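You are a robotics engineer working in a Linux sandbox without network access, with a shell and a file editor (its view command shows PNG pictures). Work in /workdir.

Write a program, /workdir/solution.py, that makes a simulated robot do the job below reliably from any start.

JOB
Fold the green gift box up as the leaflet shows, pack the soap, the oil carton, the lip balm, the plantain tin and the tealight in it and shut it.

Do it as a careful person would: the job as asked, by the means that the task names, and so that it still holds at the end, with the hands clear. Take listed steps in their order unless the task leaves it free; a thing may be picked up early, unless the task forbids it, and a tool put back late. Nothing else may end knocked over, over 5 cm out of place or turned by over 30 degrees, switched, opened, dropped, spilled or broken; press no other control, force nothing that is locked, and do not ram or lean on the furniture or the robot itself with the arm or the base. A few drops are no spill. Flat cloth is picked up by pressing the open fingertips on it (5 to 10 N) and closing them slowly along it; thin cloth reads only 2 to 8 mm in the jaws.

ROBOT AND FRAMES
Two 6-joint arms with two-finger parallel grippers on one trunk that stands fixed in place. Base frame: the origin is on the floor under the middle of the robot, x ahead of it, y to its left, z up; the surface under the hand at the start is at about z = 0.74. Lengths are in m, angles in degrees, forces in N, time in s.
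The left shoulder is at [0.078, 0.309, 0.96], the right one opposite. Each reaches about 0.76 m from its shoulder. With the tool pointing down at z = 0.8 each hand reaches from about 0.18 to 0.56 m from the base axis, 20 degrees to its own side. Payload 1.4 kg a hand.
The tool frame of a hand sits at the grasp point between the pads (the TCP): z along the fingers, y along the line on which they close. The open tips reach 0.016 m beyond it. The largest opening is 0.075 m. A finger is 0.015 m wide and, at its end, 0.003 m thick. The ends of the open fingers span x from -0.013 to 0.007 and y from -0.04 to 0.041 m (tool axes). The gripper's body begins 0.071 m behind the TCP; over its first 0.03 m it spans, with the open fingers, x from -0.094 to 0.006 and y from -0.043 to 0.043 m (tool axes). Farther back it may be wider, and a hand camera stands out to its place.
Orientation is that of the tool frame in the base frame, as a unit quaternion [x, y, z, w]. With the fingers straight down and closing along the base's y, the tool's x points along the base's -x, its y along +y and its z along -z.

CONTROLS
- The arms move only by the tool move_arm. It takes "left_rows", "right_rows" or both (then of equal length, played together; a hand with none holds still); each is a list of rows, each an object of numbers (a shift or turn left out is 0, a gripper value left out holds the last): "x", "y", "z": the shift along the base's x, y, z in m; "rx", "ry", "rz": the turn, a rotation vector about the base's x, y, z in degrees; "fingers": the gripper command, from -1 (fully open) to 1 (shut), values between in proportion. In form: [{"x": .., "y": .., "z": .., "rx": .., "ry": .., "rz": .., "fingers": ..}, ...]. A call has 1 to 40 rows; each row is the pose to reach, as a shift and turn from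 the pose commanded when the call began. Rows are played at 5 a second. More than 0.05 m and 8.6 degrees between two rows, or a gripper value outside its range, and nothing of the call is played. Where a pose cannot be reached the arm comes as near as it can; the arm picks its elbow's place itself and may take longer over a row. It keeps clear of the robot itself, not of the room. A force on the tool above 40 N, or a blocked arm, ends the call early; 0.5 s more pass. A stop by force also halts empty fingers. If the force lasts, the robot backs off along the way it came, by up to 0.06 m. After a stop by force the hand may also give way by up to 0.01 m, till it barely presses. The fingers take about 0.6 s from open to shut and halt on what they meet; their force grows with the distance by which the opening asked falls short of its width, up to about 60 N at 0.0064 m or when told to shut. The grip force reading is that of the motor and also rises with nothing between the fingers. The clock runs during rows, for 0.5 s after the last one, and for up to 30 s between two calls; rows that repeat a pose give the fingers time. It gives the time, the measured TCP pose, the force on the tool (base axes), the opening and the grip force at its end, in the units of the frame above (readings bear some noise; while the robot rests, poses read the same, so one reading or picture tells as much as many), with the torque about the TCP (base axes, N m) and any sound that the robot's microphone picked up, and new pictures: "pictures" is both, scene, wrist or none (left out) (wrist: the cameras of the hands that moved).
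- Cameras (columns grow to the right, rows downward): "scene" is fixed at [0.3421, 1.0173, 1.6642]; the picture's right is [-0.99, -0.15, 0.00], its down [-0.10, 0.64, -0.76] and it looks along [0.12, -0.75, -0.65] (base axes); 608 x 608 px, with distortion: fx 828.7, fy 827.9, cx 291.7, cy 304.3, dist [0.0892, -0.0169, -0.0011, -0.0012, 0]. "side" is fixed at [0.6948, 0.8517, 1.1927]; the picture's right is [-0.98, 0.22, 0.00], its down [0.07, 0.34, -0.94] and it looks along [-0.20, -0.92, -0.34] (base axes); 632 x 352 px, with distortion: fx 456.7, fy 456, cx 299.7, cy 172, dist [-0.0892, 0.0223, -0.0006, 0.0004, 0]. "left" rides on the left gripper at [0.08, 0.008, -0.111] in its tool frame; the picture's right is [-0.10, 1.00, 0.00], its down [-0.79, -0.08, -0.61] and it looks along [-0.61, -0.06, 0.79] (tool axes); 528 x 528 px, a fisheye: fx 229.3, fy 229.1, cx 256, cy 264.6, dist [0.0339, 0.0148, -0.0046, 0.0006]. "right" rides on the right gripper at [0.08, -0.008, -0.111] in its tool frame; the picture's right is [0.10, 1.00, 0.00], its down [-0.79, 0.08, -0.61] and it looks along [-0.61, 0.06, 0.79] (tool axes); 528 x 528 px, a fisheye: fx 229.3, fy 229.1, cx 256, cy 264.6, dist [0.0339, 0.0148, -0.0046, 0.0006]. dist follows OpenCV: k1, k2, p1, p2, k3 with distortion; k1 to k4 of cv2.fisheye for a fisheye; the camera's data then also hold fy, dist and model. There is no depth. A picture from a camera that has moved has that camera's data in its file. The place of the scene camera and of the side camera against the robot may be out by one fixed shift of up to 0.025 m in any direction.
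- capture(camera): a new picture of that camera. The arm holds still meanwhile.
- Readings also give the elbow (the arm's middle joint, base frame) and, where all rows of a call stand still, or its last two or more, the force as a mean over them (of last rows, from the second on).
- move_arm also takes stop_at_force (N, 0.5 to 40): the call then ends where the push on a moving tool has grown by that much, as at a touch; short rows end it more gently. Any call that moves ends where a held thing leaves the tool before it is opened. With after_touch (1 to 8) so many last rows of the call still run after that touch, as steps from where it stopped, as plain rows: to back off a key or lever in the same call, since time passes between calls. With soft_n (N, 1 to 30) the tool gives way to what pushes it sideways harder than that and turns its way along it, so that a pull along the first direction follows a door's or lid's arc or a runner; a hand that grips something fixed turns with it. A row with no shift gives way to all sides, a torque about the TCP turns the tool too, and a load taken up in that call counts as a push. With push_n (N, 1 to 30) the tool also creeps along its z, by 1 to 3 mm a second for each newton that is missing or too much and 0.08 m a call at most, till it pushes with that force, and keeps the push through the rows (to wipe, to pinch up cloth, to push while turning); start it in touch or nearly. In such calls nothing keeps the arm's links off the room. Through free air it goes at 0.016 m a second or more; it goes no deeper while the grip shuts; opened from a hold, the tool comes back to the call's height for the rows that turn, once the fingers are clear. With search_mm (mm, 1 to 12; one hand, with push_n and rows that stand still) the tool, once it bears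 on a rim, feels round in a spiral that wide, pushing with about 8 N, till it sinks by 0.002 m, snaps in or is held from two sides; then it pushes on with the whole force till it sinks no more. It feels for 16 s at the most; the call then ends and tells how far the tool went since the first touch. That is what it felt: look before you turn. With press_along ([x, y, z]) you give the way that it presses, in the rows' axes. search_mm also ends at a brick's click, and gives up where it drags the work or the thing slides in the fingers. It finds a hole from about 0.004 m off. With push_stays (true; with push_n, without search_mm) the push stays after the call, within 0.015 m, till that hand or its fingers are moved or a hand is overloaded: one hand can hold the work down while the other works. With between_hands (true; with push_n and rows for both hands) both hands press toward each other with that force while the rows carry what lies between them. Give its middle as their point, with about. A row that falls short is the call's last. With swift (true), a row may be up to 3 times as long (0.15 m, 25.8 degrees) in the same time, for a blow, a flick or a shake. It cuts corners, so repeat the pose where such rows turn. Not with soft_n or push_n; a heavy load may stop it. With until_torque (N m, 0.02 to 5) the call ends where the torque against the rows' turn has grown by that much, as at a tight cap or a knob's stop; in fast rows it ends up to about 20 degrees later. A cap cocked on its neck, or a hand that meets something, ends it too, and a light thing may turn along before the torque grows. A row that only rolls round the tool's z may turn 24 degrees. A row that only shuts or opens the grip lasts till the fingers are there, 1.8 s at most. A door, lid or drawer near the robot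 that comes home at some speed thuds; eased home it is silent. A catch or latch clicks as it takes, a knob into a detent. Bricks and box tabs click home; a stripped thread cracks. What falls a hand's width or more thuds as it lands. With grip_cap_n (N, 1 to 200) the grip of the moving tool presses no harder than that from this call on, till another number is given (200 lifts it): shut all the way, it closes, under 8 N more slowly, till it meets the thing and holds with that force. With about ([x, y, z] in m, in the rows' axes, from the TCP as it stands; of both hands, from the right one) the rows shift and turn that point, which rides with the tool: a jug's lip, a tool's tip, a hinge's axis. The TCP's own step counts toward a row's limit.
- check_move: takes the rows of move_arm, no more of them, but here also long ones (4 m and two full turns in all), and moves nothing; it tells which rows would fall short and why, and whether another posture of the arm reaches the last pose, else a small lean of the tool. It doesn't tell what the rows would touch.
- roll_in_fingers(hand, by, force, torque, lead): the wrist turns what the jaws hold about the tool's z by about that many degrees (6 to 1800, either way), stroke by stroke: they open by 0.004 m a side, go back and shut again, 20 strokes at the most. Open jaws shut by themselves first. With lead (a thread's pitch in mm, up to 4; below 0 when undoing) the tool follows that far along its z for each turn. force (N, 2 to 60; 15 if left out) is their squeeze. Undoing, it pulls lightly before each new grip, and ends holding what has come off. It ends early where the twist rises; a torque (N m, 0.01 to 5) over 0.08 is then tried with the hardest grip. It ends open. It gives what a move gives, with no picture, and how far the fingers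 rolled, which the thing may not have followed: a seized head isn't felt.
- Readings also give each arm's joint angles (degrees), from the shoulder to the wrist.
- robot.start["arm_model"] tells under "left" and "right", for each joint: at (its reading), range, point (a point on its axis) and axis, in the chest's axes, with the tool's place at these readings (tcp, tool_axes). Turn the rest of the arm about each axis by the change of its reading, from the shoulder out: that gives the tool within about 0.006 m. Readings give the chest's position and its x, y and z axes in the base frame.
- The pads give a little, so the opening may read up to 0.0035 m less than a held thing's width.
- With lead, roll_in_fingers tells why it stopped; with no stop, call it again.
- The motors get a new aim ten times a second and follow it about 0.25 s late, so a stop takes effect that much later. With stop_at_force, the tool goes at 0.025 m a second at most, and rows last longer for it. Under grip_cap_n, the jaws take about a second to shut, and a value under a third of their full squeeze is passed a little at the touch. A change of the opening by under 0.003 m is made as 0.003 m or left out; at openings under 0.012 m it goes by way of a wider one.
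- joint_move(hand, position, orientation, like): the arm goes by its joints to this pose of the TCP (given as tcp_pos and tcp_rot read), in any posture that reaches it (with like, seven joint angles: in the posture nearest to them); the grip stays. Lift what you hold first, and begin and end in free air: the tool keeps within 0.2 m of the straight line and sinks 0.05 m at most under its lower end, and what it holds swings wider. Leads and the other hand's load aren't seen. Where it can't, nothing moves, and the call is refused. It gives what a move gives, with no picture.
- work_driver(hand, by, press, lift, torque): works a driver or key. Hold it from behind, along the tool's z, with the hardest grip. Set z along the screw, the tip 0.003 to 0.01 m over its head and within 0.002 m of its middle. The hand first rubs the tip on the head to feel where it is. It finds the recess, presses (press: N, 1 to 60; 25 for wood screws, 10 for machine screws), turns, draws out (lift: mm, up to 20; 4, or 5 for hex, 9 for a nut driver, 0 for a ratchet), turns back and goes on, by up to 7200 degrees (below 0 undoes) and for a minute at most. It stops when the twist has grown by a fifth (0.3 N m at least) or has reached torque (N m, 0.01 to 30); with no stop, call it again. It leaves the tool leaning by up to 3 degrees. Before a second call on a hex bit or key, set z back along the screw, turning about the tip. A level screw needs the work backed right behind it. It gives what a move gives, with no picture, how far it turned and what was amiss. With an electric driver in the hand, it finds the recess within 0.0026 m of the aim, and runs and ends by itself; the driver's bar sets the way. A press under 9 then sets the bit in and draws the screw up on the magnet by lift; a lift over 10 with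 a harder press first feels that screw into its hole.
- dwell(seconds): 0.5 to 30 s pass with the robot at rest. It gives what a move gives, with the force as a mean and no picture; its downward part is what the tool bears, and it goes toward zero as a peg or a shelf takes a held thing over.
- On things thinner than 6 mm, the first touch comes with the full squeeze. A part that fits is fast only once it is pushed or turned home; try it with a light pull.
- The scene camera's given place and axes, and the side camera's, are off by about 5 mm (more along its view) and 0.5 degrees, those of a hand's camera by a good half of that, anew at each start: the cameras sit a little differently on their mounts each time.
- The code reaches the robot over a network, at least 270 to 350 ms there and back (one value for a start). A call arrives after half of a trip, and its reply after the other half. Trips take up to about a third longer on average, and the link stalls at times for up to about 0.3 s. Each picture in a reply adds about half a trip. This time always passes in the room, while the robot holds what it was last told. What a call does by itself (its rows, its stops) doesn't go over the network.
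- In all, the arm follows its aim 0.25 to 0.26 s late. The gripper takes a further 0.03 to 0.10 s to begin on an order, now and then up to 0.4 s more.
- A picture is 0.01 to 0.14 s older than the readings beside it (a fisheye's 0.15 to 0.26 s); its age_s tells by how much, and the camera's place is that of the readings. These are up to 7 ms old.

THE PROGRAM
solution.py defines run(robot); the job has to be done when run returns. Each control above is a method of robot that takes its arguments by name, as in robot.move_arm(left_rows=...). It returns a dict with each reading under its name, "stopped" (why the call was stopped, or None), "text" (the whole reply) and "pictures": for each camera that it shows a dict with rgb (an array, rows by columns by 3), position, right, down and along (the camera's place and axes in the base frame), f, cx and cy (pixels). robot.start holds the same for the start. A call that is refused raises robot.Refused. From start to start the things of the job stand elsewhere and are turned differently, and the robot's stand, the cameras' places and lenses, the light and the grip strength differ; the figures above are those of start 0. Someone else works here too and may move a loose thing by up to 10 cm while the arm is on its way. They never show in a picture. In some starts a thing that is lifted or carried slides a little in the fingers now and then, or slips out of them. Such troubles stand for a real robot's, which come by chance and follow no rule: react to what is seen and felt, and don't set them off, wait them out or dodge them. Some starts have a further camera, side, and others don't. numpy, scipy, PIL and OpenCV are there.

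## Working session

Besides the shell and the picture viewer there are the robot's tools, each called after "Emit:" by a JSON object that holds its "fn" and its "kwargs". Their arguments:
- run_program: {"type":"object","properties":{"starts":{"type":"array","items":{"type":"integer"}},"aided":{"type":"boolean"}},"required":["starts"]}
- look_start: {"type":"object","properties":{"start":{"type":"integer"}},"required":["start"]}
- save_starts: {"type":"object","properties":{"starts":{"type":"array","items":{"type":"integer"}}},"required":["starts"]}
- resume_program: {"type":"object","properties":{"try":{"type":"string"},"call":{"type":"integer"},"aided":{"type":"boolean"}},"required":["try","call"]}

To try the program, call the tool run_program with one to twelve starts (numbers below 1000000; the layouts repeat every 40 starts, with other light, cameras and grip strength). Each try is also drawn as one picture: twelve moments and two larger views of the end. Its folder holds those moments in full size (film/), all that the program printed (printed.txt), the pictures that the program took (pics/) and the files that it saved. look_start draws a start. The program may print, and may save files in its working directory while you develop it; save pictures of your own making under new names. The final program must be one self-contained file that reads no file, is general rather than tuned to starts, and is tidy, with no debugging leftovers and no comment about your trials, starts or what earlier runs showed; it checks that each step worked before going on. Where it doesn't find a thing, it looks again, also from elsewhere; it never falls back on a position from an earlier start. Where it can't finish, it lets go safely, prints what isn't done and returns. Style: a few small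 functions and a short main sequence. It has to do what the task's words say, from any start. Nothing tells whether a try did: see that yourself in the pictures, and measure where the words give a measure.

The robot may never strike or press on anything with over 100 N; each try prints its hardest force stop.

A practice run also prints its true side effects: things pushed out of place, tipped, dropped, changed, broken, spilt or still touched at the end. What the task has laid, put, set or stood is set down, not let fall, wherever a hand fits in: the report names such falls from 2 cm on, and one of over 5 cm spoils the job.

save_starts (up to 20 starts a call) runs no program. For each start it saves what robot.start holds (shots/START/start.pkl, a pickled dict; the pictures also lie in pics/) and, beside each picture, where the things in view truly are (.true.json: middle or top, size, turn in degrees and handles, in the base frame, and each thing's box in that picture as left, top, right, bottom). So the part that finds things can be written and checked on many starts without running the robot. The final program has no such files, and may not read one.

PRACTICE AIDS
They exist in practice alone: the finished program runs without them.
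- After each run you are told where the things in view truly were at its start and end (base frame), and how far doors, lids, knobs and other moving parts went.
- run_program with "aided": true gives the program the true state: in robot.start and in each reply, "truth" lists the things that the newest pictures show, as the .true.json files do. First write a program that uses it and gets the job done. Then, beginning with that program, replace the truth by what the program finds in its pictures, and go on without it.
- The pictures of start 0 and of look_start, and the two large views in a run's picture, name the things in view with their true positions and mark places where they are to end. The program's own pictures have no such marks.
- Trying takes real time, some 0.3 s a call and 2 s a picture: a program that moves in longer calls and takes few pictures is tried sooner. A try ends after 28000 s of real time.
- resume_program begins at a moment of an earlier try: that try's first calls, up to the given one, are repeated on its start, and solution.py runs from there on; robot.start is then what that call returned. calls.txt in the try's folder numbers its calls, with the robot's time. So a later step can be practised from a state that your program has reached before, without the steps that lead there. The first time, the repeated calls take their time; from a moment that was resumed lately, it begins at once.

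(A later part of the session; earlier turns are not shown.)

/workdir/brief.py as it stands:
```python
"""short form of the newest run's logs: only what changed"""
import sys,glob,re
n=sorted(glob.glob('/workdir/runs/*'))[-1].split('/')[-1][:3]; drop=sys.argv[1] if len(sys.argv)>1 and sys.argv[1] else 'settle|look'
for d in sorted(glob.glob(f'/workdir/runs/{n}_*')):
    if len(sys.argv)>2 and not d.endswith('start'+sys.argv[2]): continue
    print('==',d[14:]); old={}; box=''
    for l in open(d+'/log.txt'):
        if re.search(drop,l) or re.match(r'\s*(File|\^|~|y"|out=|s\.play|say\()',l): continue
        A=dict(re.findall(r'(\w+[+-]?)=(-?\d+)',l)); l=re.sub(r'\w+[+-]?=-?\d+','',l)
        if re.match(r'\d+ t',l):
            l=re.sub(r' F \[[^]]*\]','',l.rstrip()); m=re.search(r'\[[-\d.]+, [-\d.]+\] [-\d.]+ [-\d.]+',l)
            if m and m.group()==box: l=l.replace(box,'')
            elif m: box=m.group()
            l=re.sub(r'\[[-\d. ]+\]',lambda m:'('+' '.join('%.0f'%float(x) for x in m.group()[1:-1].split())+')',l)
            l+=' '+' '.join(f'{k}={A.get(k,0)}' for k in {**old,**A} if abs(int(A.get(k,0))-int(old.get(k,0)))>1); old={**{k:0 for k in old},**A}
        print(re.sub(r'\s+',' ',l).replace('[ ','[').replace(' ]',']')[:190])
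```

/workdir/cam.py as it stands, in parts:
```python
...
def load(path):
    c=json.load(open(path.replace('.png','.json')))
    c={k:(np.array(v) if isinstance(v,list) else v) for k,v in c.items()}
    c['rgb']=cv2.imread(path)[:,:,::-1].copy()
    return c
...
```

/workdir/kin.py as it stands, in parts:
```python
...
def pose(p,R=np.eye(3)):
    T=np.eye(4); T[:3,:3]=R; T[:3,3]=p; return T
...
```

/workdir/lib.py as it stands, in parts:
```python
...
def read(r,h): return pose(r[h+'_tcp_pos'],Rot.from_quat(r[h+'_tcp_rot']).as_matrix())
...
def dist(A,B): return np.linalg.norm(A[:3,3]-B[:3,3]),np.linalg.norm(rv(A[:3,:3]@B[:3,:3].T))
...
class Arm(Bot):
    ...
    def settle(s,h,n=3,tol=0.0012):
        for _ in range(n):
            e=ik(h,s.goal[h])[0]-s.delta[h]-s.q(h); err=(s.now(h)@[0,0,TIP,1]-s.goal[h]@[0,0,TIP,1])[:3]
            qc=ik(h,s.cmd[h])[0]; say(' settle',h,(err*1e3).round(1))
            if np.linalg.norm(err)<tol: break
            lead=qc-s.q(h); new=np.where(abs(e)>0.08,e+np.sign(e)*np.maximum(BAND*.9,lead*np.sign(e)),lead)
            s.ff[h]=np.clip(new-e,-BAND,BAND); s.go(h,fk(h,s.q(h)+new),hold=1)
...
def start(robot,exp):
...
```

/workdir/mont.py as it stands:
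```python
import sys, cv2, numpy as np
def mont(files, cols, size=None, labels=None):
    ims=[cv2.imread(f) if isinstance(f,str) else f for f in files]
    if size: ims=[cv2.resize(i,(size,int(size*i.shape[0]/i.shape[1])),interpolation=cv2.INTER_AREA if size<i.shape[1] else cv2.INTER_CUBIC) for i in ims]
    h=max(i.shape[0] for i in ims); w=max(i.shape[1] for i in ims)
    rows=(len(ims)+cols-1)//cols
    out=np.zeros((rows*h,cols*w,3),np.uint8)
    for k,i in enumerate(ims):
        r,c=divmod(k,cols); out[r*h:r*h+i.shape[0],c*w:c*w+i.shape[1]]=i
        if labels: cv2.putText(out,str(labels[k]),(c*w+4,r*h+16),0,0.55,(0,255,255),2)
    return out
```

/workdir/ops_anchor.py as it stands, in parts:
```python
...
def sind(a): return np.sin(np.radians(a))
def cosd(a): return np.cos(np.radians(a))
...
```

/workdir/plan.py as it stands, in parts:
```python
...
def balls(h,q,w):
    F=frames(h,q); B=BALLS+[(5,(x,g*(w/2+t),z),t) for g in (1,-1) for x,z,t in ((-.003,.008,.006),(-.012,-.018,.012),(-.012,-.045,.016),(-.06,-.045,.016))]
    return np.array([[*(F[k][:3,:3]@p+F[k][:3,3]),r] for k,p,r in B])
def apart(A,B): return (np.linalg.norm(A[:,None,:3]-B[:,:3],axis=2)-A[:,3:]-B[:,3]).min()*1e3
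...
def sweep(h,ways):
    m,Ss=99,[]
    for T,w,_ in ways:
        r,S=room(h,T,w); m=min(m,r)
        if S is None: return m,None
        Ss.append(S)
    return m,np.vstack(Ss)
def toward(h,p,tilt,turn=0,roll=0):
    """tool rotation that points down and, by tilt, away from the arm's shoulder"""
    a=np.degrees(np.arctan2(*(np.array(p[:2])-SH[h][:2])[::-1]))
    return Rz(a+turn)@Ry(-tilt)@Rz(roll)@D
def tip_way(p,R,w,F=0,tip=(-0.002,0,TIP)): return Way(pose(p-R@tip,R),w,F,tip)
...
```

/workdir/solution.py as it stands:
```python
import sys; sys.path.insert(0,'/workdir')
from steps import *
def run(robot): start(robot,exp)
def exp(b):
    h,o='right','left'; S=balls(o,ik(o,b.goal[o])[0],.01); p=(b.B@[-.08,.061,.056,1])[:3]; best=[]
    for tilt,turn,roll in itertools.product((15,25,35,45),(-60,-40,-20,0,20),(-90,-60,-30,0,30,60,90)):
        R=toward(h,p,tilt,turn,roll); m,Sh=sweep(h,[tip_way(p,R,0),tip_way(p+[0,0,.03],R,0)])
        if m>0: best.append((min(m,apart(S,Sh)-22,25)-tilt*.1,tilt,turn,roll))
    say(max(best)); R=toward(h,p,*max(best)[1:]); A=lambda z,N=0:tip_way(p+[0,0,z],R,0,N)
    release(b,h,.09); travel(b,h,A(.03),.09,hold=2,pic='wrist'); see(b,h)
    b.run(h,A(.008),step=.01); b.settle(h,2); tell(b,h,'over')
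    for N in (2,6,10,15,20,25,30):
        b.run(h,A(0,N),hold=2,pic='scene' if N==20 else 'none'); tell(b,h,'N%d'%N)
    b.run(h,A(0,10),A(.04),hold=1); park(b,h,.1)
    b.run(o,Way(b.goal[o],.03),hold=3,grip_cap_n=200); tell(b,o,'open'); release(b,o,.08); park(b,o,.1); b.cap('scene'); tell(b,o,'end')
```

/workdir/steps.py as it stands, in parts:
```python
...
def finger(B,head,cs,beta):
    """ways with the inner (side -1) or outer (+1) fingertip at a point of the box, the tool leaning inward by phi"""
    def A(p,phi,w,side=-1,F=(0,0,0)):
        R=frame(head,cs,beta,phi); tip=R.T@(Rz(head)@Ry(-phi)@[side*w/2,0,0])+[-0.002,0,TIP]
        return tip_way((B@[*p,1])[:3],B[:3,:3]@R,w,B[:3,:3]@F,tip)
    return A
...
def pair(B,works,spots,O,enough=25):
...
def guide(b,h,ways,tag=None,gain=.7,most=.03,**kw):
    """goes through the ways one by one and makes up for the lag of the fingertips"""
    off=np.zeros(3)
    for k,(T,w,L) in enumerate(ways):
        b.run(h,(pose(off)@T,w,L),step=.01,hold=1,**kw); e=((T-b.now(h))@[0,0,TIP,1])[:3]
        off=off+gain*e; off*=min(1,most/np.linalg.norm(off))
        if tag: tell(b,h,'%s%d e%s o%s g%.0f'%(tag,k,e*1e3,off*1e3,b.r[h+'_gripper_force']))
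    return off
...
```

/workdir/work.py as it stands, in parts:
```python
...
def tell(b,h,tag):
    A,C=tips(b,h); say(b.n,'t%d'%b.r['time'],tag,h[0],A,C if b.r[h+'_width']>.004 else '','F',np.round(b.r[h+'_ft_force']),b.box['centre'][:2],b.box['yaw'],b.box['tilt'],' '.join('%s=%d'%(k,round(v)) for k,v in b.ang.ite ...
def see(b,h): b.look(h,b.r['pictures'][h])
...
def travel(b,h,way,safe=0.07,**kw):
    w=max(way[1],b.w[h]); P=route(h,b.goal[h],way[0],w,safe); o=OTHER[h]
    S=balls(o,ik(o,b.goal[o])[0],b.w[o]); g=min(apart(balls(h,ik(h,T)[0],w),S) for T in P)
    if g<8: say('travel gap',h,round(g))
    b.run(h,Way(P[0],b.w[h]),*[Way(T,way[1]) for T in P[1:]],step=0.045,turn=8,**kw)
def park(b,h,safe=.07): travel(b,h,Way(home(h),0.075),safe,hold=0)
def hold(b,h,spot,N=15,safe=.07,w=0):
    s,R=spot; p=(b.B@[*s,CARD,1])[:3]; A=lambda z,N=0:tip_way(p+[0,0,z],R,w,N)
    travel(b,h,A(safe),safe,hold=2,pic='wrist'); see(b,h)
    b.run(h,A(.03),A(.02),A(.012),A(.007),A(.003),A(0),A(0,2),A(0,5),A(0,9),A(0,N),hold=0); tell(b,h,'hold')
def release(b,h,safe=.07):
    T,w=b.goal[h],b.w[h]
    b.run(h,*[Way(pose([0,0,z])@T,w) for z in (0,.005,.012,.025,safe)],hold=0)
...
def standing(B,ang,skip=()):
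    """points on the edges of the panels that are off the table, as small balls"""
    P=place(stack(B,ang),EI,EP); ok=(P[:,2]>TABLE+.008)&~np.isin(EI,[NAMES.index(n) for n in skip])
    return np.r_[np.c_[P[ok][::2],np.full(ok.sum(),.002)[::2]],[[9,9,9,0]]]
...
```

View /workdir/start0/pics/000_scene.png

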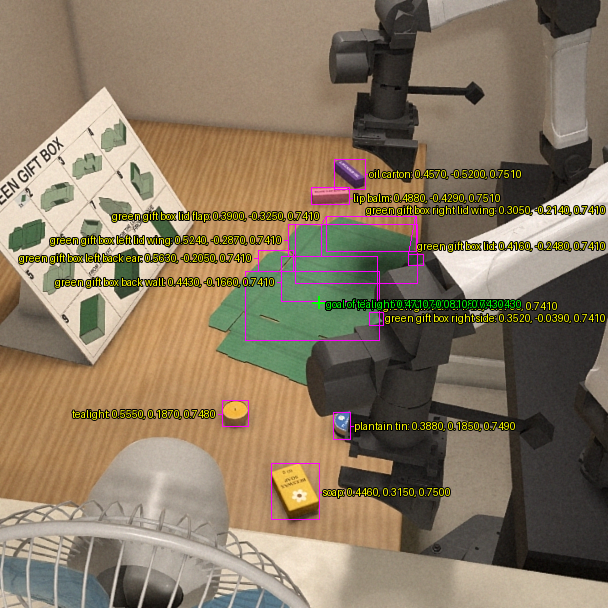

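```bash
cd /workdir; python3 -c "
from mont import *
a=cv2.imread('runs/045_start34/pics/303_scene.png')[200:480,180:460]
b=cv2.imread('runs/045_start34/pics/303_left.png')
cv2.imwrite('v/a.png',mont([a,b],2,700))"; grep -n "a[0-9]\|sq\|open\|end" runs/045_start34/log.txt | cut -c1-260 | tail -20; cat runs/045_start34/solution.py
```

```text
7:234 t819 a0 e[ 3.5012 -1.2302  2.6259] o[ 2.4509 -0.8611  1.8381] g33 l [ -3.5 109.3  74.8]  F [-4.  2. -2.] [0.427, 0.01] -180.0 0 bear-=81 wing-=86 fear-=82 side-=78 top=12 front=52 inner=22 flap=86 wing+=90 bear+=75 side+=76 fear+=82
8:235 t821 a1 e[-1.6161  2.5675 -5.9309] o[ 1.3196  0.9361 -2.3135] g33 l [ 1.6 76.9 93. ]  F [-8.  4.  0.] [0.427, 0.01] -180.0 0 bear-=81 wing-=86 fear-=84 side-=78 top=13 front=71 inner=22 flap=86 wing+=90 bear+=75 side+=76 fear+=84
9:236 t823 a2 e[-1.3902  4.0252 -2.86  ] o[ 0.3465  3.7538 -4.3155] g34 l [ 1.4 45.4 89.2]  F [-9.  7.  1.] [0.427, 0.01] -180.0 0 bear-=81 wing-=86 fear-=89 side-=78 top=16 front=88 inner=27 flap=86 wing+=90 bear+=75 side+=76 fear+=89
10:237 t824 a3 e[-1.7621  4.4818 -2.7715] o[-0.887   6.891  -6.2555] g33 l [ 1.8 37.  83.9]  F [-9.  7.  2.] [0.427, 0.01] -180.0 0 bear-=81 wing-=86 fear-=94 side-=78 top=19 front=91 inner=34 flap=86 wing+=90 bear+=75 side+=76 fear+=94
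11:238 t826 a4 e[-0.6697  3.8084 -4.613 ] o[-1.3558  9.5569 -9.4846] g0 l [ 0.6 50.5 78.5] [ 0.7 31.5 79. ] F [2. 1. 7.] [0.427, 0.01] -180.0 0 bear-=81 wing-=86 fear-=95 side-=78 top=21 front=92 inner=42 flap=86 wing+=90 bear+=75 side+=76 fear+=95
12:239 t827 a5 e[-2.8199 -0.9526  3.0413] o[-3.3297  8.8901 -7.3557] g1 l [ 2.7 70.1 62.4] [ 3.  31.9 63.2] F [ 6. -6.  5.] [0.427, 0.01] -180.0 0 bear-=81 wing-=86 fear-=92 side-=78 top=26 front=89 inner=64 flap=86 wing+=90 bear+=75 side+=76 fear+=91
13:240 t828 a6 e[-0.9969 -0.3185  0.2413] o[-4.0275  8.6671 -7.1868] g0 l [ 0.9 70.3 56. ] [ 1.1 29.  56.9] F [ 4. -3.  8.] [0.427, 0.01] -180.0 0 bear-=81 wing-=86 fear-=93 side-=78 top=23 front=90 inner=74 flap=86 wing+=90 bear+=75 side+=76 fear+=92
14:241 t830 a7 e[-0.8617 -0.3614 -1.7653] o[-4.6308  8.4142 -8.4225] g1 l [ 0.7 70.3 51.8] [ 1.  29.  52.8] F [ 4. -3. 10.] [0.427, 0.01] -180.0 0 bear-=81 wing-=86 fear-=93 side-=78 top=22 front=91 inner=81 flap=86 wing+=90 bear+=75 side+=76 fear+=93
15:242 t831 a8 e[-1.5247 -1.7797 -4.1798] o[ -5.6981   7.1684 -11.3483] g0 l [ 1.3 72.1 48.2] [ 1.7 30.8 49. ] F [ 4. -2. 10.] [0.427, 0.01] -180.0 0 bear-=81 wing-=86 fear-=93 side-=78 top=22 front=91 inner=86 flap=86 wing+=90 bear+=75 side+=76 fear+=93
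16:243 t832 a9 e[-0.7883  1.3225 -8.2874] o[ -6.2499   8.0942 -17.1495] g0 l [ 0.7 69.1 43.8] [ 0.9 30.9 44.5] F [-0.  2. 12.] [0.427, 0.01] -180.0 0 bear-=81 wing-=86 fear-=92 side-=78 top=22 front=91 inner=93 flap=86 wing+=90 bear+=75 side+=76 fear+=92
17:244 t834 a10 e[ -2.185   -1.2446 -11.3022] o[ -7.7794   7.2229 -25.061 ] g10 l [ 2.  71.9 39.3] [ 2.4 38.4 40.2] F [ 5. -4. 16.] [0.427, 0.01] -180.0 0 bear-=81 wing-=86 fear-=89 side-=78 top=22 front=89 inner=103 flap=86 wing+=90 bear+=75 side+=76 fear+=89
18:245 t835 a11 e[ -1.9201   0.7856 -12.7012] o[ -7.6018   6.4764 -28.289 ] g16 l [ 1.8 71.7 34.8] [ 2.  41.3 35.9] F [ 2. -2. 18.] [0.427, 0.01] -180.0 0 bear-=81 wing-=86 fear-=90 side-=78 top=24 front=89 inner=109 flap=86 wing+=90 bear+=75 side+=76 fear+=90
19:246 t837 a12 e[ -2.2483   2.8095 -11.8469] o[ -7.1223   6.5537 -28.3958] g14 l [ 2.1 71.7 30.2] [ 2.4 45.2 31.2] F [-2.  1. 17.] [0.427, 0.01] -180.0 0 bear-=81 wing-=86 fear-=90 side-=78 top=30 front=89 inner=114 flap=86 wing+=90 bear+=75 side+=76 fear+=90
20:247 t838 a13 e[-2.476   3.7566 -9.805 ] o[ -7.0851   7.3474 -28.2102] g13 l [ 2.4 71.6 26.9] [ 2.5 49.1 27.7] F [ 1. -2. 16.] [0.427, 0.01] -180.0 0 bear-=81 wing-=86 fear-=90 side-=86 top=35 front=90 inner=117 flap=86 wing+=90 bear+=75 side+=76 fear+=90
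21:248 t840 sq g28.3 l [ 1.1 67.7 26. ] [ 1.2 58.5 25.9] F [-9.  7.  4.] [0.427, 0.01] -180.0 0 bear-=81 wing-=86 fear-=90 side-=87 top=53 front=91 inner=124 flap=86 wing+=90 bear+=75 side+=76 fear+=90
import sys; sys.path.insert(0,'/workdir')
from steps import *
def run(robot): start(robot,exp)
def exp(b):
    h,o='left','right'; A=roll_way(b.B,-1,0)
    works=[(h,[A(34,0),A(90,0),A(150,0)],0,0)]
    _,_,_,spot,m=pair(b.B,works,[(u,v) for u in (-.05,0,.05) for v in (-.04,-.055)],standing(b.B,b.ang)); say(spot[0],m)
    hold(b,o,spot,18,safe=.08); r=33
    travel(b,h,A(30,0,r,back=25,f=40,up=20),.12,hold=2,pic='wrist'); see(b,h); A=roll_way(b.B.copy(),-1,0)
    b.run(h,A(30,0,r,back=15,f=45),step=.01,hold=0); b.settle(h,1)
    guide(b,h,[A(30,0,r,f=50),A(30,1,r,f=70),A(30,2,r)]+[A(a,N,r) for a,N in ((45,3),(60,4),(75,4),(90,4),(100,4),(110,4),(125,4),(140,4),(155,3),(170,0),(180,0))],'a',grip_cap_n=20)
    b.run(h,A(180,0,vo=50),hold=3,grip_cap_n=40,pic='both'); tell(b,h,'sq g%.1f'%b.r[h+'_gripper_force'])
    b.run(h,A(180,0,back=10,vo=78),A(180,0,r=-30,back=10,vo=78),hold=2,grip_cap_n=200,pic='both'); tell(b,h,'up')
    release(b,o,.08); park(b,o,.08)
```

View /workdir/v/a.png

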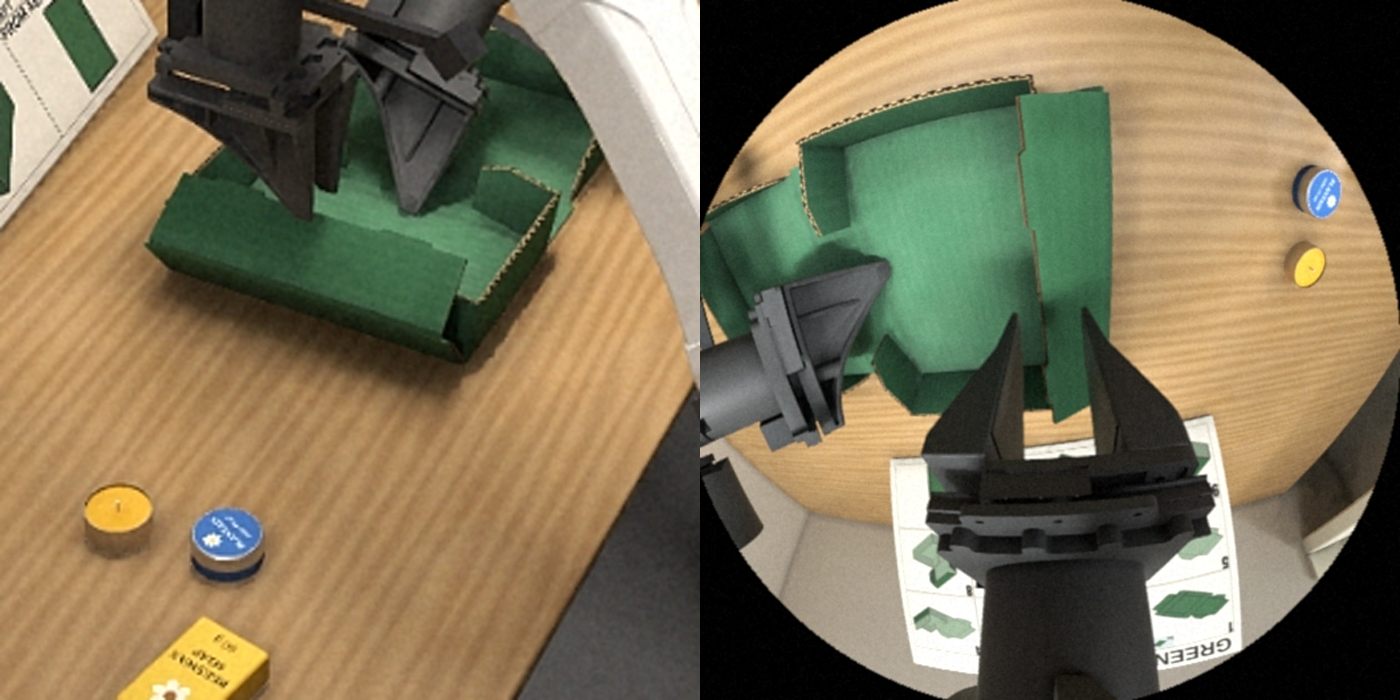

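```bash
cd /workdir; sed -i 's|^n=sorted(glob.glob(./workdir/runs/\*.))\[-1\].split(./.)\[-1\]\[:3\]|import os; n=os.environ.get("N") or sorted(glob.glob("/workdir/runs/*"))[-1].split("/")[-1][:3]|' brief.py; for n in 046 047 048 049; do N=$n python3 brief.py 'settle|look|plan|hold' | sed 's/ e(.*) o([^)]*)//' | cut -c1-130 | head -60; done
```

```text
== 046_start34
resumed /workdir/runs/036_start34/snaps.pkl 142 
shift right -1 0 25 
145 t476 pinch w2.5 r (-106 -3 22) [0.442, 0.06] 168.0 0 wing-=87 side-=90 flap=86 wing+=90 bear+=-9 side+=84 fear+=-10
148 t484 moved r (-128 -1 74) (-87 -2 74) [0.385, 0.01] -180.0 0 side-=82
153 t511 fear- w2.2 l (-100 101 32) fear-=18
154 t514 turn l (-69 70 40) [0.385, 0.01] -180.0 1 side-=86 fear-=87
155 t518 turn l (-82 36 40) side-=84 fear-=147
156 t522 rest l (-70 73 76) (-70 53 76) [0.385, 0.01] -180.0 0 side-=80 fear-=81
163 t555 fear+ w2.5 l (109 96 30) side+=80 fear+=1
164 t559 turn l (74 72 38) [0.385, 0.01] -180.0 2 side+=87 fear+=81 lid=2
165 t563 turn l (87 39 40) [0.385, 0.01] -180.0 4 fear+=151 back=2
166 t567 rest l (57 73 71) (58 53 70) [0.385, 0.01] -180.0 0 side+=81 fear+=83 back=0
173 t598 bear- w2.2 r (-86 -96 28) [0.385, 0.01] -180.0 1 bear-=30 front=-2
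174 t601 turn r (-67 -58 31) side-=84 bear-=93 front=0
175 t606 turn r (-88 -27 29) [0.385, 0.01] -180.0 0 bear-=149
176 t609 rest r (-73 -53 72) (-73 -72 72) side-=82 bear-=82
183 t640 bear+ w0.0 r (93 -98 27) [0.386, 0.011] -179.0 0 bear+=-8 side+=67
184 t643 turn r (66 -65 33) 
185 t647 turn r (84 -34 32) 
186 t651 rest r (63 -54 69) (63 -74 69) 
shift right -1 0 25 
191 t674 pinch w2.5 r (-104 -2 22) [0.382, 0.011] -179.0 0 side-=91
194 t681 moved r (-126 -0 73) (-85 -1 73) [0.412, 0.002] 180.0 0 side-=82
196 t691 rest l (-26 166 51) (-26 92 50) 
201 t706 lift w34.8 g0.0 l (-20 137 28) (-19 111 4) [0.411, 0.0] 180.0 0 
202 t710 rest l (-14 160 74) (-14 85 74) [0.408, 0.002] -180.0 0 fear-=78
207 t727 lift w23.5 g0.1 l (-25 134 19) (-24 116 3) [0.399, -0.004] 177.0 0 fear-=81 top=2
208 t730 rest l (-18 166 74) (-14 92 74) [0.397, -0.002] 178.0 0 
213 t746 lift w35.0 g0.0 l (-22 137 28) (-21 112 4) [0.393, -0.006] 176.0 0 
214 t750 rest l (-17 164 75) (-14 89 74) [0.391, -0.005] 176.0 0 side-=80 fear-=76
219 t766 lift w33.8 g0.0 l (-28 140 26) (-28 115 3) [0.39, -0.008] 176.0 0 side-=78 fear-=74
220 t770 rest l (-16 162 76) (-16 88 76) [0.389, -0.006] 176.0 0 fear-=71
225 t786 lift w48.5 g11.7 l (-28 148 37) (-28 114 3) [0.39, -0.008] 176.0 0 inner=21 top=30
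226 t790 rest l (-19 163 75) (-18 88 74) [0.389, -0.008] 176.0 0 inner=5 top=9
229 t799 squash d15 to144 w47.8/10.6 g9.5 l (-25 144 37) (-27 113 1) [0.388, -0.015] 177.0 0 inner=21 top=43
230 t803 rest l (-16 168 75) (-16 93 74) [0.387, -0.015] 177.0 0 inner=6 top=18
233 t812 squash d19 to147 w46.0/11.9 g8.6 l (-28 142 37) (-29 112 2) [0.386, -0.021] 177.0 0 inner=22 top=49
234 t816 rest l (-17 169 74) (-17 94 72) [0.385, -0.021] 178.0 0 inner=7 top=23
237 t825 squash d21 to149 w43.0/12.5 g7.9 l (-26 140 35) (-27 112 2) [0.383, -0.027] 178.0 0 inner=20 top=61
243 t853 pinch w2.5 l (-2 146 24) [0.384, -0.023] 178.0 0 inner=8 top=31
244 t855 turn l (-1 128 54) [0.384, -0.022] 178.0 0 front=26 top=34
245 t859 turn l (0 83 82) [0.385, -0.022] 178.0 0 fear-=82 front=67 inner=6 top=29
246 t863 rest l (-1 116 118) (-1 67 110) front=33 inner=9 top=32
254 t891 a0 g0 l (-7 102 33) (-4 34 65) [0.387, -0.016] 179.0 0 front=17 inner=11 top=40
255 t893 a1 g0 l (-3 85 34) (-1 17 66) front=25 inner=8 top=32
256 t894 a2 g0 l (2 64 39) (3 -4 71) 
257 t896 a3 g0 l (3 73 34) (3 22 60) 
258 t897 a4 g0 l (-3 69 34) (-3 25 47) 
259 t899 a5 g0 l (-1 71 33) (-1 28 37) 
260 t900 a6 g0 l (-1 68 32) (-1 28 31) 
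261 t902 a7 g0 l (3 69 30) (3 35 28) 
262 t903 a8 g0 l (0 68 23) (0 40 22) 
263 t904 a9 g0 l (-0 67 18) (-0 48 17) 
264 t905 a10 g0 l (4 66 24) (4 56 24) 
265 t907 sq g27.9 l (2 60 20) 
266 t909 open l (2 82 18) (2 52 17) 
271 t922 end l (-137 501 210) (-98 437 208) [0.386, -0.016] 179.0 0 
== 047_start34
resumed /workdir/runs/046_start34/snaps.pkl 249 
255 t893 a0 g42 l (-1 121 65) [0.385, -0.02] 179.0 0 bear-=81 wing-=86 fear-=81 side-=75 top=33 front=34 inner=9 flap=86 wing+=90 
256 t895 a1 g43 l (-1 80 85) top=42 front=61 inner=11
257 t897 a2 g0 l (0 51 78) (0 36 78) fear-=101 top=51 front=88 inner=13 side+=71 fear+=106
258 t898 a3 g0 l (0 52 76) (0 33 75) fear-=104 front=90 fear+=109
259 t900 a4 g0 l (2 64 65) (2 26 65) fear-=114 top=58 front=93 inner=21 side+=80 fear+=116
260 t901 a5 g0 l (2 67 61) (2 26 61) inner=24 side+=82
261 t903 a6 g0 l (2 68 57) (2 26 58) inner=28 side+=84
262 t904 a7 g5 l (2 66 55) (2 27 56) top=63 inner=26 fear+=116
263 t905 a8 g6 l (-0 67 53) (-0 33 54) top=66 inner=23
264 t907 a9 g6 l (0 67 53) (0 39 54) top=68 inner=21
265 t908 a10 g10 l (-0 67 52) (-0 44 53) 
266 t909 a11 g13 l (1 66 53) (1 49 54) 
267 t911 sq g10.5 l (1 58 58) fear-=101 inner=13 fear+=97
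268 t913 open l (1 87 58) (1 57 57) inner=17 fear+=100
273 t926 end l (-135 502 211) (-96 438 209) [0.386, -0.02] 179.0 0 fear-=86 side-=82 top=43 front=52 inner=12 side+=84 fear+=83
== 048_start34
resumed /workdir/runs/036_start34/snaps.pkl 142 
shift right -1 0 25 
145 t476 pinch w2.5 r (-106 -5 19) [0.44, 0.06] 168.0 0 wing-=87 side-=90 flap=86 wing+=90 bear+=-9 side+=84 fear+=-10
148 t484 moved r (-128 -6 74) (-87 -6 73) [0.408, 0.014] -180.0 0 side-=82
150 t495 rest r (-156 -2 56) (-81 -1 56) 
153 t505 squash d43 to145 w25.5/26.4 g0.8 r (-81 -6 23) (-63 -6 5) side-=138 bear-=-7 fear-=-7
154 t510 flat r (-97 -5 10) (-69 -5 5) side-=136 bear-=-3 fear-=-2
155 t513 rest r (-164 -6 61) (-89 -4 60) [0.423, 0.016] 179.0 0 side-=82
158 t523 squash d43 to145 w25.3/26.4 g0.7 r (-81 -6 21) (-63 -7 3) side-=138 bear-=-8 fear-=-8
159 t528 flat r (-99 -7 9) (-71 -7 4) [0.423, 0.015] 179.0 0 side-=119 bear-=-2 fear-=-2
160 t532 rest r (-167 -8 62) (-92 -7 61) [0.439, 0.017] 178.0 0 side-=82
margin right -4.1553204477109915 
STOP 163 stopped in row 19 (right hand): the force on the tool passed its limit at 40 N (the readings are from after the stop); th
fail stop stopped in row 19 (right hand): the force on the tool passed 
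margin right -2.750821092446543 
168 t551 rest r (-174 -24 60) (-99 -22 60) [0.464, 0.03] 176.0 0 
margin right -21.683025716624726 
171 t566 squash d43 to145 w27.2/26.4 g0.1 r (-82 -4 23) (-62 -4 5) [0.471, 0.036] 176.0 0 side-=137 bear-=-7 fear-=-7
margin right -21.412009937008314 
172 t571 flat r (-99 -6 11) (-70 -6 6) bear-=-3 fear-=-3
173 t574 rest r (-170 -11 60) (-95 -11 58) [0.484, 0.036] 176.0 0 side-=82
margin right -42.664119400240395 
176 t584 squash d43 to145 w26.2/26.4 g0.1 r (-88 -8 20) (-68 -7 4) [0.482, 0.035] 176.0 0 side-=131
margin right -42.72068612535651 
177 t589 flat r (-98 -6 9) (-68 -5 3) [0.483, 0.035] 176.0 0 
178 t593 rest r (-165 -6 58) (-91 -6 57) [0.498, 0.036] 175.0 0 side-=82
margin right -53.1144852789307 
181 t602 squash d43 to145 w27.0/26.4 g0.1 r (-91 -11 18) (-69 -10 2) [0.494, 0.033] 175.0 0 side-=128
margin right -52.90984257096443 
182 t608 flat r (-96 -7 7) (-69 -7 2) side-=135
183 t611 rest r (-166 -4 61) (-91 -3 60) [0.512, 0.035] 174.0 0 side-=82
margin right -63.24691368631097 
186 t621 squash d43 to145 w26.2/26.4 g0.2 r (-107 -21 18) (-86 -20 2) [0.51, 0.034] 175.0 0 side-=113
margin right -63.30306942221164 
187 t626 flat r (-112 -16 8) (-84 -17 1) [0.511, 0.034] 175.0 0 side-=90
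188 t630 rest r (-162 -0 60) (-86 -3 60) [0.524, 0.039] 176.0 0 side-=82
margin right -81.23073398149172 
STOP 191 stopped in row 18 (right hand): the force on the tool passed its limit at 40 N (the readings are from after the stop); th
fail stop stopped in row 18 (right hand): the force on the tool passed 
margin right -9.106007436918773 
197 t656 rest l (-23 165 63) (-23 90 63) [0.527, 0.038] 177.0 0 fear+=-3
202 t673 lift w52.0 g3.4 l (-20 144 40) (-21 108 3) [0.527, 0.039] 177.0 0 top=38 inner=14
203 t676 rest l (-16 160 74) (-15 85 73) [0.525, 0.039] 178.0 0 fear+=-5 top=13 inner=-1
== 049_start34
resumed /workdir/runs/045_start34/snaps.pkl 248 
(np.float64(-34.45827711287063), 45, -60, 90) 
travel gap right -30 
NOTE 250 ['right hand out of reach, approached as far as the arm can: row 7 (row 7: the arm would meet the other arm; short by 0.0
STOP 250 None 
Exception: stop 
 
```

```bash
cd /workdir; cat >> steps.py <<'EOF'
def roll_way(B,cs,beta,u=0):
    A=finger(B,90,cs,beta)
    def at(a,N,r=33,back=0,vo=69,f=90,up=0):
        t=a/2+f-90; a=a+f-90; n=np.array([cosd(a),sind(a)]); p=np.array([66.5+49*cosd(f)-6.9*sind(t),1.4+49*sind(f)+6.9*cosd(t)+up])+r*np.array([-sind(a),cosd(a)])+(1.4+back)*n
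        w=max(vo-p[0],0) if a>80 else np.interp(a,[45,80],[0,45])
        F=-N*n if a<120 else np.array([0,-N*n[1]])
        return A((u,p[0]/1e3,p[1]/1e3),np.interp(a,[0,50],[-25,0]),w/1e3,-1,(0,*F))
    return at
def press_plan(B,h,S,us):
    best=[]
    for u,tilt,turn,roll in itertools.product(us,(15,30,45),(-60,-30,0,30,60),(-90,-60,-30,0,30,60,90)):
        p=(B@[u,.061,.056,1])[:3]; R=toward(h,p,tilt,turn,roll); m,Sh=sweep(h,[tip_way(p,R,0),tip_way(p+[0,0,.03],R,0)])
        if m>0: best.append((min(m,apart(S,Sh)-22,25)-tilt*.1-abs(u)*20,u,tilt,turn,roll))
    return max(best)
EOF
cat > solution.py <<'EOF'
import sys; sys.path.insert(0,'/workdir')
from steps import *
def run(robot): start(robot,exp)
def exp(b):
    h,o='left','right'; label=(-1,-25,-.055); A=roll_way(b.B,*label)
    works=[(h,[A(34,0),A(90,0),A(150,0)],0,0)]
    _,_,_,spot,m=pair(b.B,works,[(u,v) for u in (-.05,0,.05) for v in (-.04,-.055)],standing(b.B,b.ang)); say(spot[0],m)
    hold(b,o,spot,18,safe=.08); r=33
    travel(b,h,A(30,0,r,back=25,f=40,up=20),.12,hold=2,pic='wrist'); see(b,h); A=roll_way(b.B.copy(),*label)
    b.run(h,A(30,0,r,back=15,f=45),step=.01,hold=0); b.settle(h,1)
    guide(b,h,[A(30,0,r,f=50),A(30,1,r,f=70),A(30,2,r)]+[A(a,N,r) for a,N in ((45,3),(60,4),(75,4),(90,4),(105,4),(120,4),(135,4),(150,3),(165,0),(180,0))],'a',grip_cap_n=20)
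    b.run(h,A(180,0,vo=50),hold=3,grip_cap_n=12,pic='scene'); tell(b,h,'sq g%.1f'%b.r[h+'_gripper_force'])
    h,o=o,h; S=balls(o,ik(o,b.goal[o])[0],.01); best=press_plan(b.B,h,S,(.04,.06,.08)); say(best); p=(b.B@[best[1],.061,.056,1])[:3]; R=toward(h,p,*best[2:])
    A=lambda z,N=0:tip_way(p+[0,0,z],R,0,N)
    release(b,h,.09); travel(b,h,A(.03),.09,hold=2,pic='wrist'); see(b,h)
    b.run(h,A(.008),step=.01); b.settle(h,2); tell(b,h,'over')
    for N in (2,6,10,15,20,25,30):
        b.run(h,A(0,N),hold=2,pic='scene'); tell(b,h,'N%d'%N)
    b.run(h,A(0,10),A(.04),hold=1); park(b,h,.1)
    b.run(o,Way(b.goal[o],.03),hold=3,grip_cap_n=200); tell(b,o,'open'); release(b,o,.08); park(b,o,.1); b.cap('scene'); tell(b,o,'end')
EOF
cat > /tmp/t1.py <<'EOF'
import sys; sys.path.insert(0,'/workdir')
from steps import *
B=pose([.427,.01,.74])
for beta in (-35,-25,-15):
  for u in (-.07,-.055):
    A=roll_way(B,-1,beta,u); print(beta,u,sweep('left',[A(34,0),A(90,0),A(180,0)])[0],press_plan(B,'right',balls('left',ik('left',A(180,0)[0])[0],.01),(.04,.06,.08)))
EOF
python3 /tmp/t1.py
```

```text
-35 -0.07 44.69101920631557 (20.4, 0.08, 30, 30, 0)
-35 -0.055 48.91684062971636 (19.7, 0.04, 45, 60, -60)
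-25 -0.07 57.31976917496301 (18.9, 0.08, 45, 60, 0)
-25 -0.055 72.31976917496303 (np.float64(18.358490180445806), 0.08, 45, 60, 0)
-15 -0.07 73.88878733586613 (np.float64(17.73295331353367), 0.08, 45, 60, 0)
-15 -0.055 78.9101813057036 (np.float64(2.946228124362688), 0.08, 45, 60, 0)
```

Emit:
{"fn": "resume_program", "kwargs": {"try": "042_start34", "call": 227, "aided": true}}

```text
start 34: the program ran to its end; ended at 836 s after 16 calls; force stops 1, the hardest at 44 N; side effects: gift box is still touched; gift box front is still touched; gift box roll is still touched; gift box inner is still touched; picture: runs/051_start34/film.png
truly, at the start (base frame, m): green gift box middle [0.405, 0.019, 0.741], turned 167.0 degrees; soap middle [0.338, 0.381, 0.75], turned -9.0 degrees; green gift box inside top [0.405, 0.017, 0.743], turned 167.0 degrees; oil carton middle [0.383, -0.374, 0.751], turned -83.0 degrees; lip balm middle [0.336, -0.292, 0.751], turned 177.0 degrees; plantain tin middle [0.372, 0.285, 0.749], turned -25.0 degrees; tealight middle [0.435, 0.294, 0.748], turned -90.0 degrees; green gift box right back ear middle [0.262, -0.04, 0.741], turned to 0.0 degrees (shut 90.0, open 0.0); green gift box right lid wing middle [0.251, -0.13, 0.741], turned to 0.0 degrees (shut 90.0, open 0.0); green gift box right front ear middle [0.304, 0.138, 0.741], turned to -0.0 degrees (shut 90.0, open 0.0); green gift box back wall middle [0.384, -0.07, 0.741], turned to -0.0 degrees (shut 90.0, open 0.0); green gift box right side middle [0.282, 0.048, 0.741], turned to 0.0 degrees (shut 90.0, open 0.0); green gift box lid middle [0.364, -0.154, 0.741], turned to 0.0 degrees (shut 90.0, open 0.0); green gift box wall top middle [0.433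, 0.134, 0.741], turned to -0.0 degrees (shut 90.0, open 0.0); green gift box front wall middle [0.426, 0.107, 0.741], turned to -0.0 degrees (shut 90.0, open 0.0); green gift box inner wall middle [0.439, 0.161, 0.741], turned to 0.0 degrees (shut 90.0, open 0.0)
truly, at the end (base frame, m): green gift box middle [0.428, 0.01, 0.741], turned -180.0 degrees; soap middle [0.338, 0.381, 0.75], turned -9.0 degrees; green gift box inside top [0.428, 0.008, 0.743], turned -180.0 degrees; oil carton middle [0.383, -0.374, 0.751], turned -83.0 degrees; lip balm middle [0.337, -0.3, 0.751], turned 176.0 degrees; plantain tin middle [0.372, 0.285, 0.749], turned -25.0 degrees; tealight middle [0.435, 0.294, 0.748], turned -90.0 degrees; green gift box back wall middle [0.428, -0.082, 0.741], turned to 0.1 degrees (shut 90.0, open 0.0); green gift box right front ear middle [0.351, 0.071, 0.77], turned to 92.4 degrees (shut 90.0, open 0.0); green gift box wall top middle [0.427, 0.074, 0.794], turned to 19.3 degrees (shut 90.0, open 0.0); green gift box inner wall middle [0.427, 0.051, 0.789], turned to 89.3 degrees (shut 90.0, open 0.0); green gift box right back ear middle [0.349, -0.058, 0.77], turned to 81.4 degrees (shut 90.0, open 0.0); green gift box front wall middle [0.427, 0.076, 0.766], turned to 90.8 degrees (shut 90.0, open 0.0); green gift box right side middle [0.322, 0.009, 0.766], turned to 81.1 degrees (shut 90.0, open 0.0); green gift box left back ear middle [0.507, -0.06, 0.77], turned to 75.3 degrees (shut 90.0, open 0.0); green gift box lid middle [0.428, -0.168, 0.742], turned to -0.1 degrees (shut 90.0, open 0.0)
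truly, parts that move: green gift box right back ear turns from 90 (shut) to 0 (open) degrees: 0 at the start, 0 to 81.4 on the way, 81.4 at the end; green gift box right lid wing turns from 90 (shut) to 0 (open) degrees: 0 at the start, 0 to 86.5 on the way, 86.5 at the end; green gift box right front ear turns from 90 (shut) to 0 (open) degrees: -0 at the start, -0 to 95 on the way, 92.4 at the end; green gift box back wall turns from 90 (shut) to 0 (open) degrees: -0 at the start, -0.2 to 0.2 on the way, 0.1 at the end; green gift box right side turns from 90 (shut) to 0 (open) degrees: 0 at the start, 0 to 81.1 on the way, 81.1 at the end; green gift box lid turns from 90 (shut) to 0 (open) degrees: 0 at the start, -0.1 to 0.1 on the way, -0.1 at the end; green gift box wall top turns from 90 (shut) to 0 (open) degrees: -0 at the start, -0 to 22 on the way, 19.3 at the end; green gift box front wall turns from 90 (shut) to 0 (open) degrees: -0 at the start, -0 to 91.5 on the way, 90.8 at the end
```

```bash
cd /workdir; python3 brief.py | sed 's/ e(.*) o([^)]*)//'; ls runs/051*/pics
```

```text
== 051_start34
resumed /workdir/runs/042_start34/snaps.pkl 228 
(0, -0.055) (71, 28, 51) 
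230 t811 hold r (-9 -53 2) [0.427, 0.009] -180.0 0 bear-=81 wing-=86 fear-=82 side-=78 top=12 front=52 inner=22 flap=86 wing+=90 bear+=75 side+=76 fear+=91
234 t820 a0 g33 l (-57 109 75) [0.427, 0.01] -180.0 0 
235 t822 a1 g33 l (-55 77 91) fear-=84 front=72
236 t824 a2 g34 l (-55 46 87) fear-=91 top=16 front=89 inner=26
237 t825 a3 g33 l (-55 38 82) fear-=94 top=18 front=91 inner=33
238 t826 a4 g0 l (-55 52 77) (-55 33 77) top=20 inner=43
239 t828 a5 g0 l (-54 70 68) (-54 31 68) inner=59
240 t829 a6 g0 l (-55 67 58) (-55 28 58) top=22 inner=70
241 t831 a7 g0 l (-54 69 53) (-54 30 53) top=20 inner=79
242 t832 a8 g0 l (-54 69 52) (-54 30 52) top=22
243 t834 a9 g6 l (-55 70 48) (-55 36 47) inner=84
STOP 244 stopped in row 3 (left hand): the force on the tool passed its limit at 44 N (the readings are from after the stop); the commanded pose is now the measured one 
Exception: stop 
 
283_right.json
283_right.png
285_left.json
285_left.png
```

```bash
cd /workdir; grep " a[0-9]" runs/051_start34/log.txt | cut -c1-170; python3 - <<'EOF'
import pickle,numpy as np
from lib import *
L=pickle.load(open('runs/051_start34/log.pkl','rb'))
for r in L[-3:]:
    print(r['n'],r['text'][:700]); print(r['cmd']['left'][:3,3], read(r,'left')[:3,3], dist(r['cmd']['left'],read(r,'left')))
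EOF
```

```text
234 t820 a0 e[ 1.9583 -1.5819  2.2653] o[ 1.3708 -1.1073  1.5857] g33 l [-56.9 108.6  75.2]  F [ 0.  2. -5.] [0.427, 0.01] -180.0 0 bear-=81 wing-=86 fear-=82 side-=78 to
235 t822 a1 e[ 0.2214  1.9157 -3.6996] o[ 1.5258  0.2337 -1.004 ] g33 l [-55.2  76.6  90.8]  F [-5.  5.  0.] [0.427, 0.01] -180.0 0 bear-=81 wing-=86 fear-=84 side-=77 to
236 t824 a2 e[-0.0631  2.7499 -0.9757] o[ 1.4816  2.1586 -1.687 ] g34 l [-54.9  45.7  87.3]  F [-5.  7.  1.] [0.427, 0.01] -180.0 0 bear-=81 wing-=86 fear-=91 side-=77 to
237 t825 a3 e[-0.3593  2.4842 -1.3017] o[ 1.2301  3.8975 -2.5982] g33 l [-54.6  38.   82.4]  F [-5.  6.  2.] [0.427, 0.01] -180.0 0 bear-=81 wing-=86 fear-=94 side-=77 to
238 t826 a4 e[-0.1645  1.4937 -2.5852] o[ 1.115   4.9431 -4.4078] g0 l [-54.8  51.8  76.6] [-54.9  32.8  76.8] F [-6.  8.  5.] [0.427, 0.01] -180.0 0 bear-=81 wing-=86 fe
239 t828 a5 e[-1.0276 -1.099  -1.8961] o[ 0.3957  4.1738 -5.7351] g0 l [-53.9  69.5  67.6] [-54.   30.8  67.8] F [-1.  0.  9.] [0.427, 0.01] -180.0 0 bear-=81 wing-=86 fe
240 t829 a6 e[ 0.1496  0.2068 -1.4838] o[ 0.5005  4.3186 -6.7738] g0 l [-55.1  67.   58. ] [-55.2  28.3  58.4] F [-0.  2. 10.] [0.427, 0.01] -180.0 0 bear-=81 wing-=86 fe
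241 t831 a7 e[-0.8038 -1.9762 -5.7417] o[ -0.0622   2.9353 -10.7929] g0 l [-54.2  69.2  53. ] [-54.2  30.5  53.4] F [-1.  1. 14.] [0.427, 0.01] -180.0 0 bear-=81 wing-=86
242 t832 a8 e[ -0.7003  -0.3768 -13.0165] o[ -0.5525   2.6715 -19.9045] g0 l [-54.3  68.8  51.7] [-54.3  30.1  51.5] F [-5.  3. 20.] [0.427, 0.01] -180.0 0 bear-=81 wing-
243 t834 a9 e[ -0.0327  -1.3141 -16.6093] o[ -0.5465   1.6638 -29.9488] g6 l [-54.9  69.7  47.7] [-55.1  35.7  47. ] F [-9.  0. 30.] [0.427, 0.01] -180.0 0 bear-=81 wing-
242 time: 832.7
left_tcp_pos: [0.3653, 0.0558, 0.8053]
left_tcp_rot: [-0.001, 0.974, 0.0, 0.227]
left_ft_force: [-4.6, 2.6, 20.5]
left_moment: [0.3, 0.12, 0.09]
left_width: 0.0387
left_gripper_force: 0.1
left_joint angles: [42.0, 26.7, 0.0, 114.3, 18.9, 107.3, 39.0]
left_elbow: [0.163, 0.2071, 1.196]
right_tcp_pos: [0.4138, -0.0545, 0.755]
right_tcp_rot: [-0.086, 0.917, 0.362, 0.147]
right_ft_force: [-2.3, -3.2, 23.0]
right_moment: [0.03, 0.08, -0.01]
right_width: 0.0
right_gripper_force: 39.7
right_joint angles: [20.3, 42.9, 0.0, 115.5, -10.3, 55.0, 19.9]
right_elbow: [0.247, -0.231, 1.153]
left joints allow a turn about the tool's z of: [160.0, -80.0]
chest position: [-0.0006, -0.0001, 0.9599]
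[0.3498 0.0672 0.7615] [0.3653 0.0558 0.8053] (np.float64(0.04785675924030572), np.float64(4.542669894223074))
243 time: 834.1
left_tcp_pos: [0.3647, 0.0588, 0.801]
left_tcp_rot: [0.004, 0.974, 0.008, 0.225]
left_ft_force: [-9.0, 0.3, 29.6]
left_moment: [0.39, 0.09, 0.36]
left_width: 0.034
left_gripper_force: 5.8
left_joint angles: [41.9, 27.3, 0.0, 114.4, 18.9, 107.7, 38.5]
left_elbow: [0.1648, 0.206, 1.1948]
right_tcp_pos: [0.414, -0.0545, 0.755]
right_tcp_rot: [-0.086, 0.916, 0.362, 0.147]
right_ft_force: [-2.5, -3.2, 23.8]
right_moment: [0.06, 0.1, 0.01]
right_width: 0.0
right_gripper_force: 39.6
right_joint angles: [20.3, 42.9, 0.0, 115.5, -10.4, 54.9, 19.9]
right_elbow: [0.247, -0.231, 1.153]
left joints allow a turn about the tool's z of: [160.0, -80.0]
chest position: [-0.0008, -0.0001, 0.9599]
c
[0.3531 0.073  0.7463] [0.3647 0.0588 0.801 ] (np.float64(0.057718873390197115), np.float64(3.9478448969504676))
244 time: 835.7
left_tcp_pos: [0.3659, 0.0609, 0.8062]
left_tcp_rot: [0.009, 0.973, 0.011, 0.232]
left_ft_force: [-2.3, 3.0, 4.4]
left_moment: [-0.11, 0.0, 0.03]
left_width: 0.0283
left_gripper_force: 8.1
left_joint angles: [42.0, 26.4, 0.0, 114.6, 19.1, 108.3, 37.6]
left_elbow: [0.162, 0.208, 1.197]
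right_tcp_pos: [0.4148, -0.0532, 0.7592]
right_tcp_rot: [-0.086, 0.913, 0.37, 0.148]
right_ft_force: [0.0, -2.2, 3.7]
right_moment: [-0.07, -0.1, -0.02]
right_width: 0.0
right_gripper_force: 39.9
right_joint angles: [20.1, 42.5, 0.0, 115.5, -10.5, 54.0, 20.1]
right_elbow: [0.246, -0.2321, 1.1549]
left joints allow a turn about the tool's z of: [160.0, -80.0]
chest position: [-0.0002, -0.0002, 0.9599
[0.3551 0.0726 0.7331] [0.3659 0.0609 0.8062] (np.float64(0.07484623344135984), np.float64(4.29488038542272))
```

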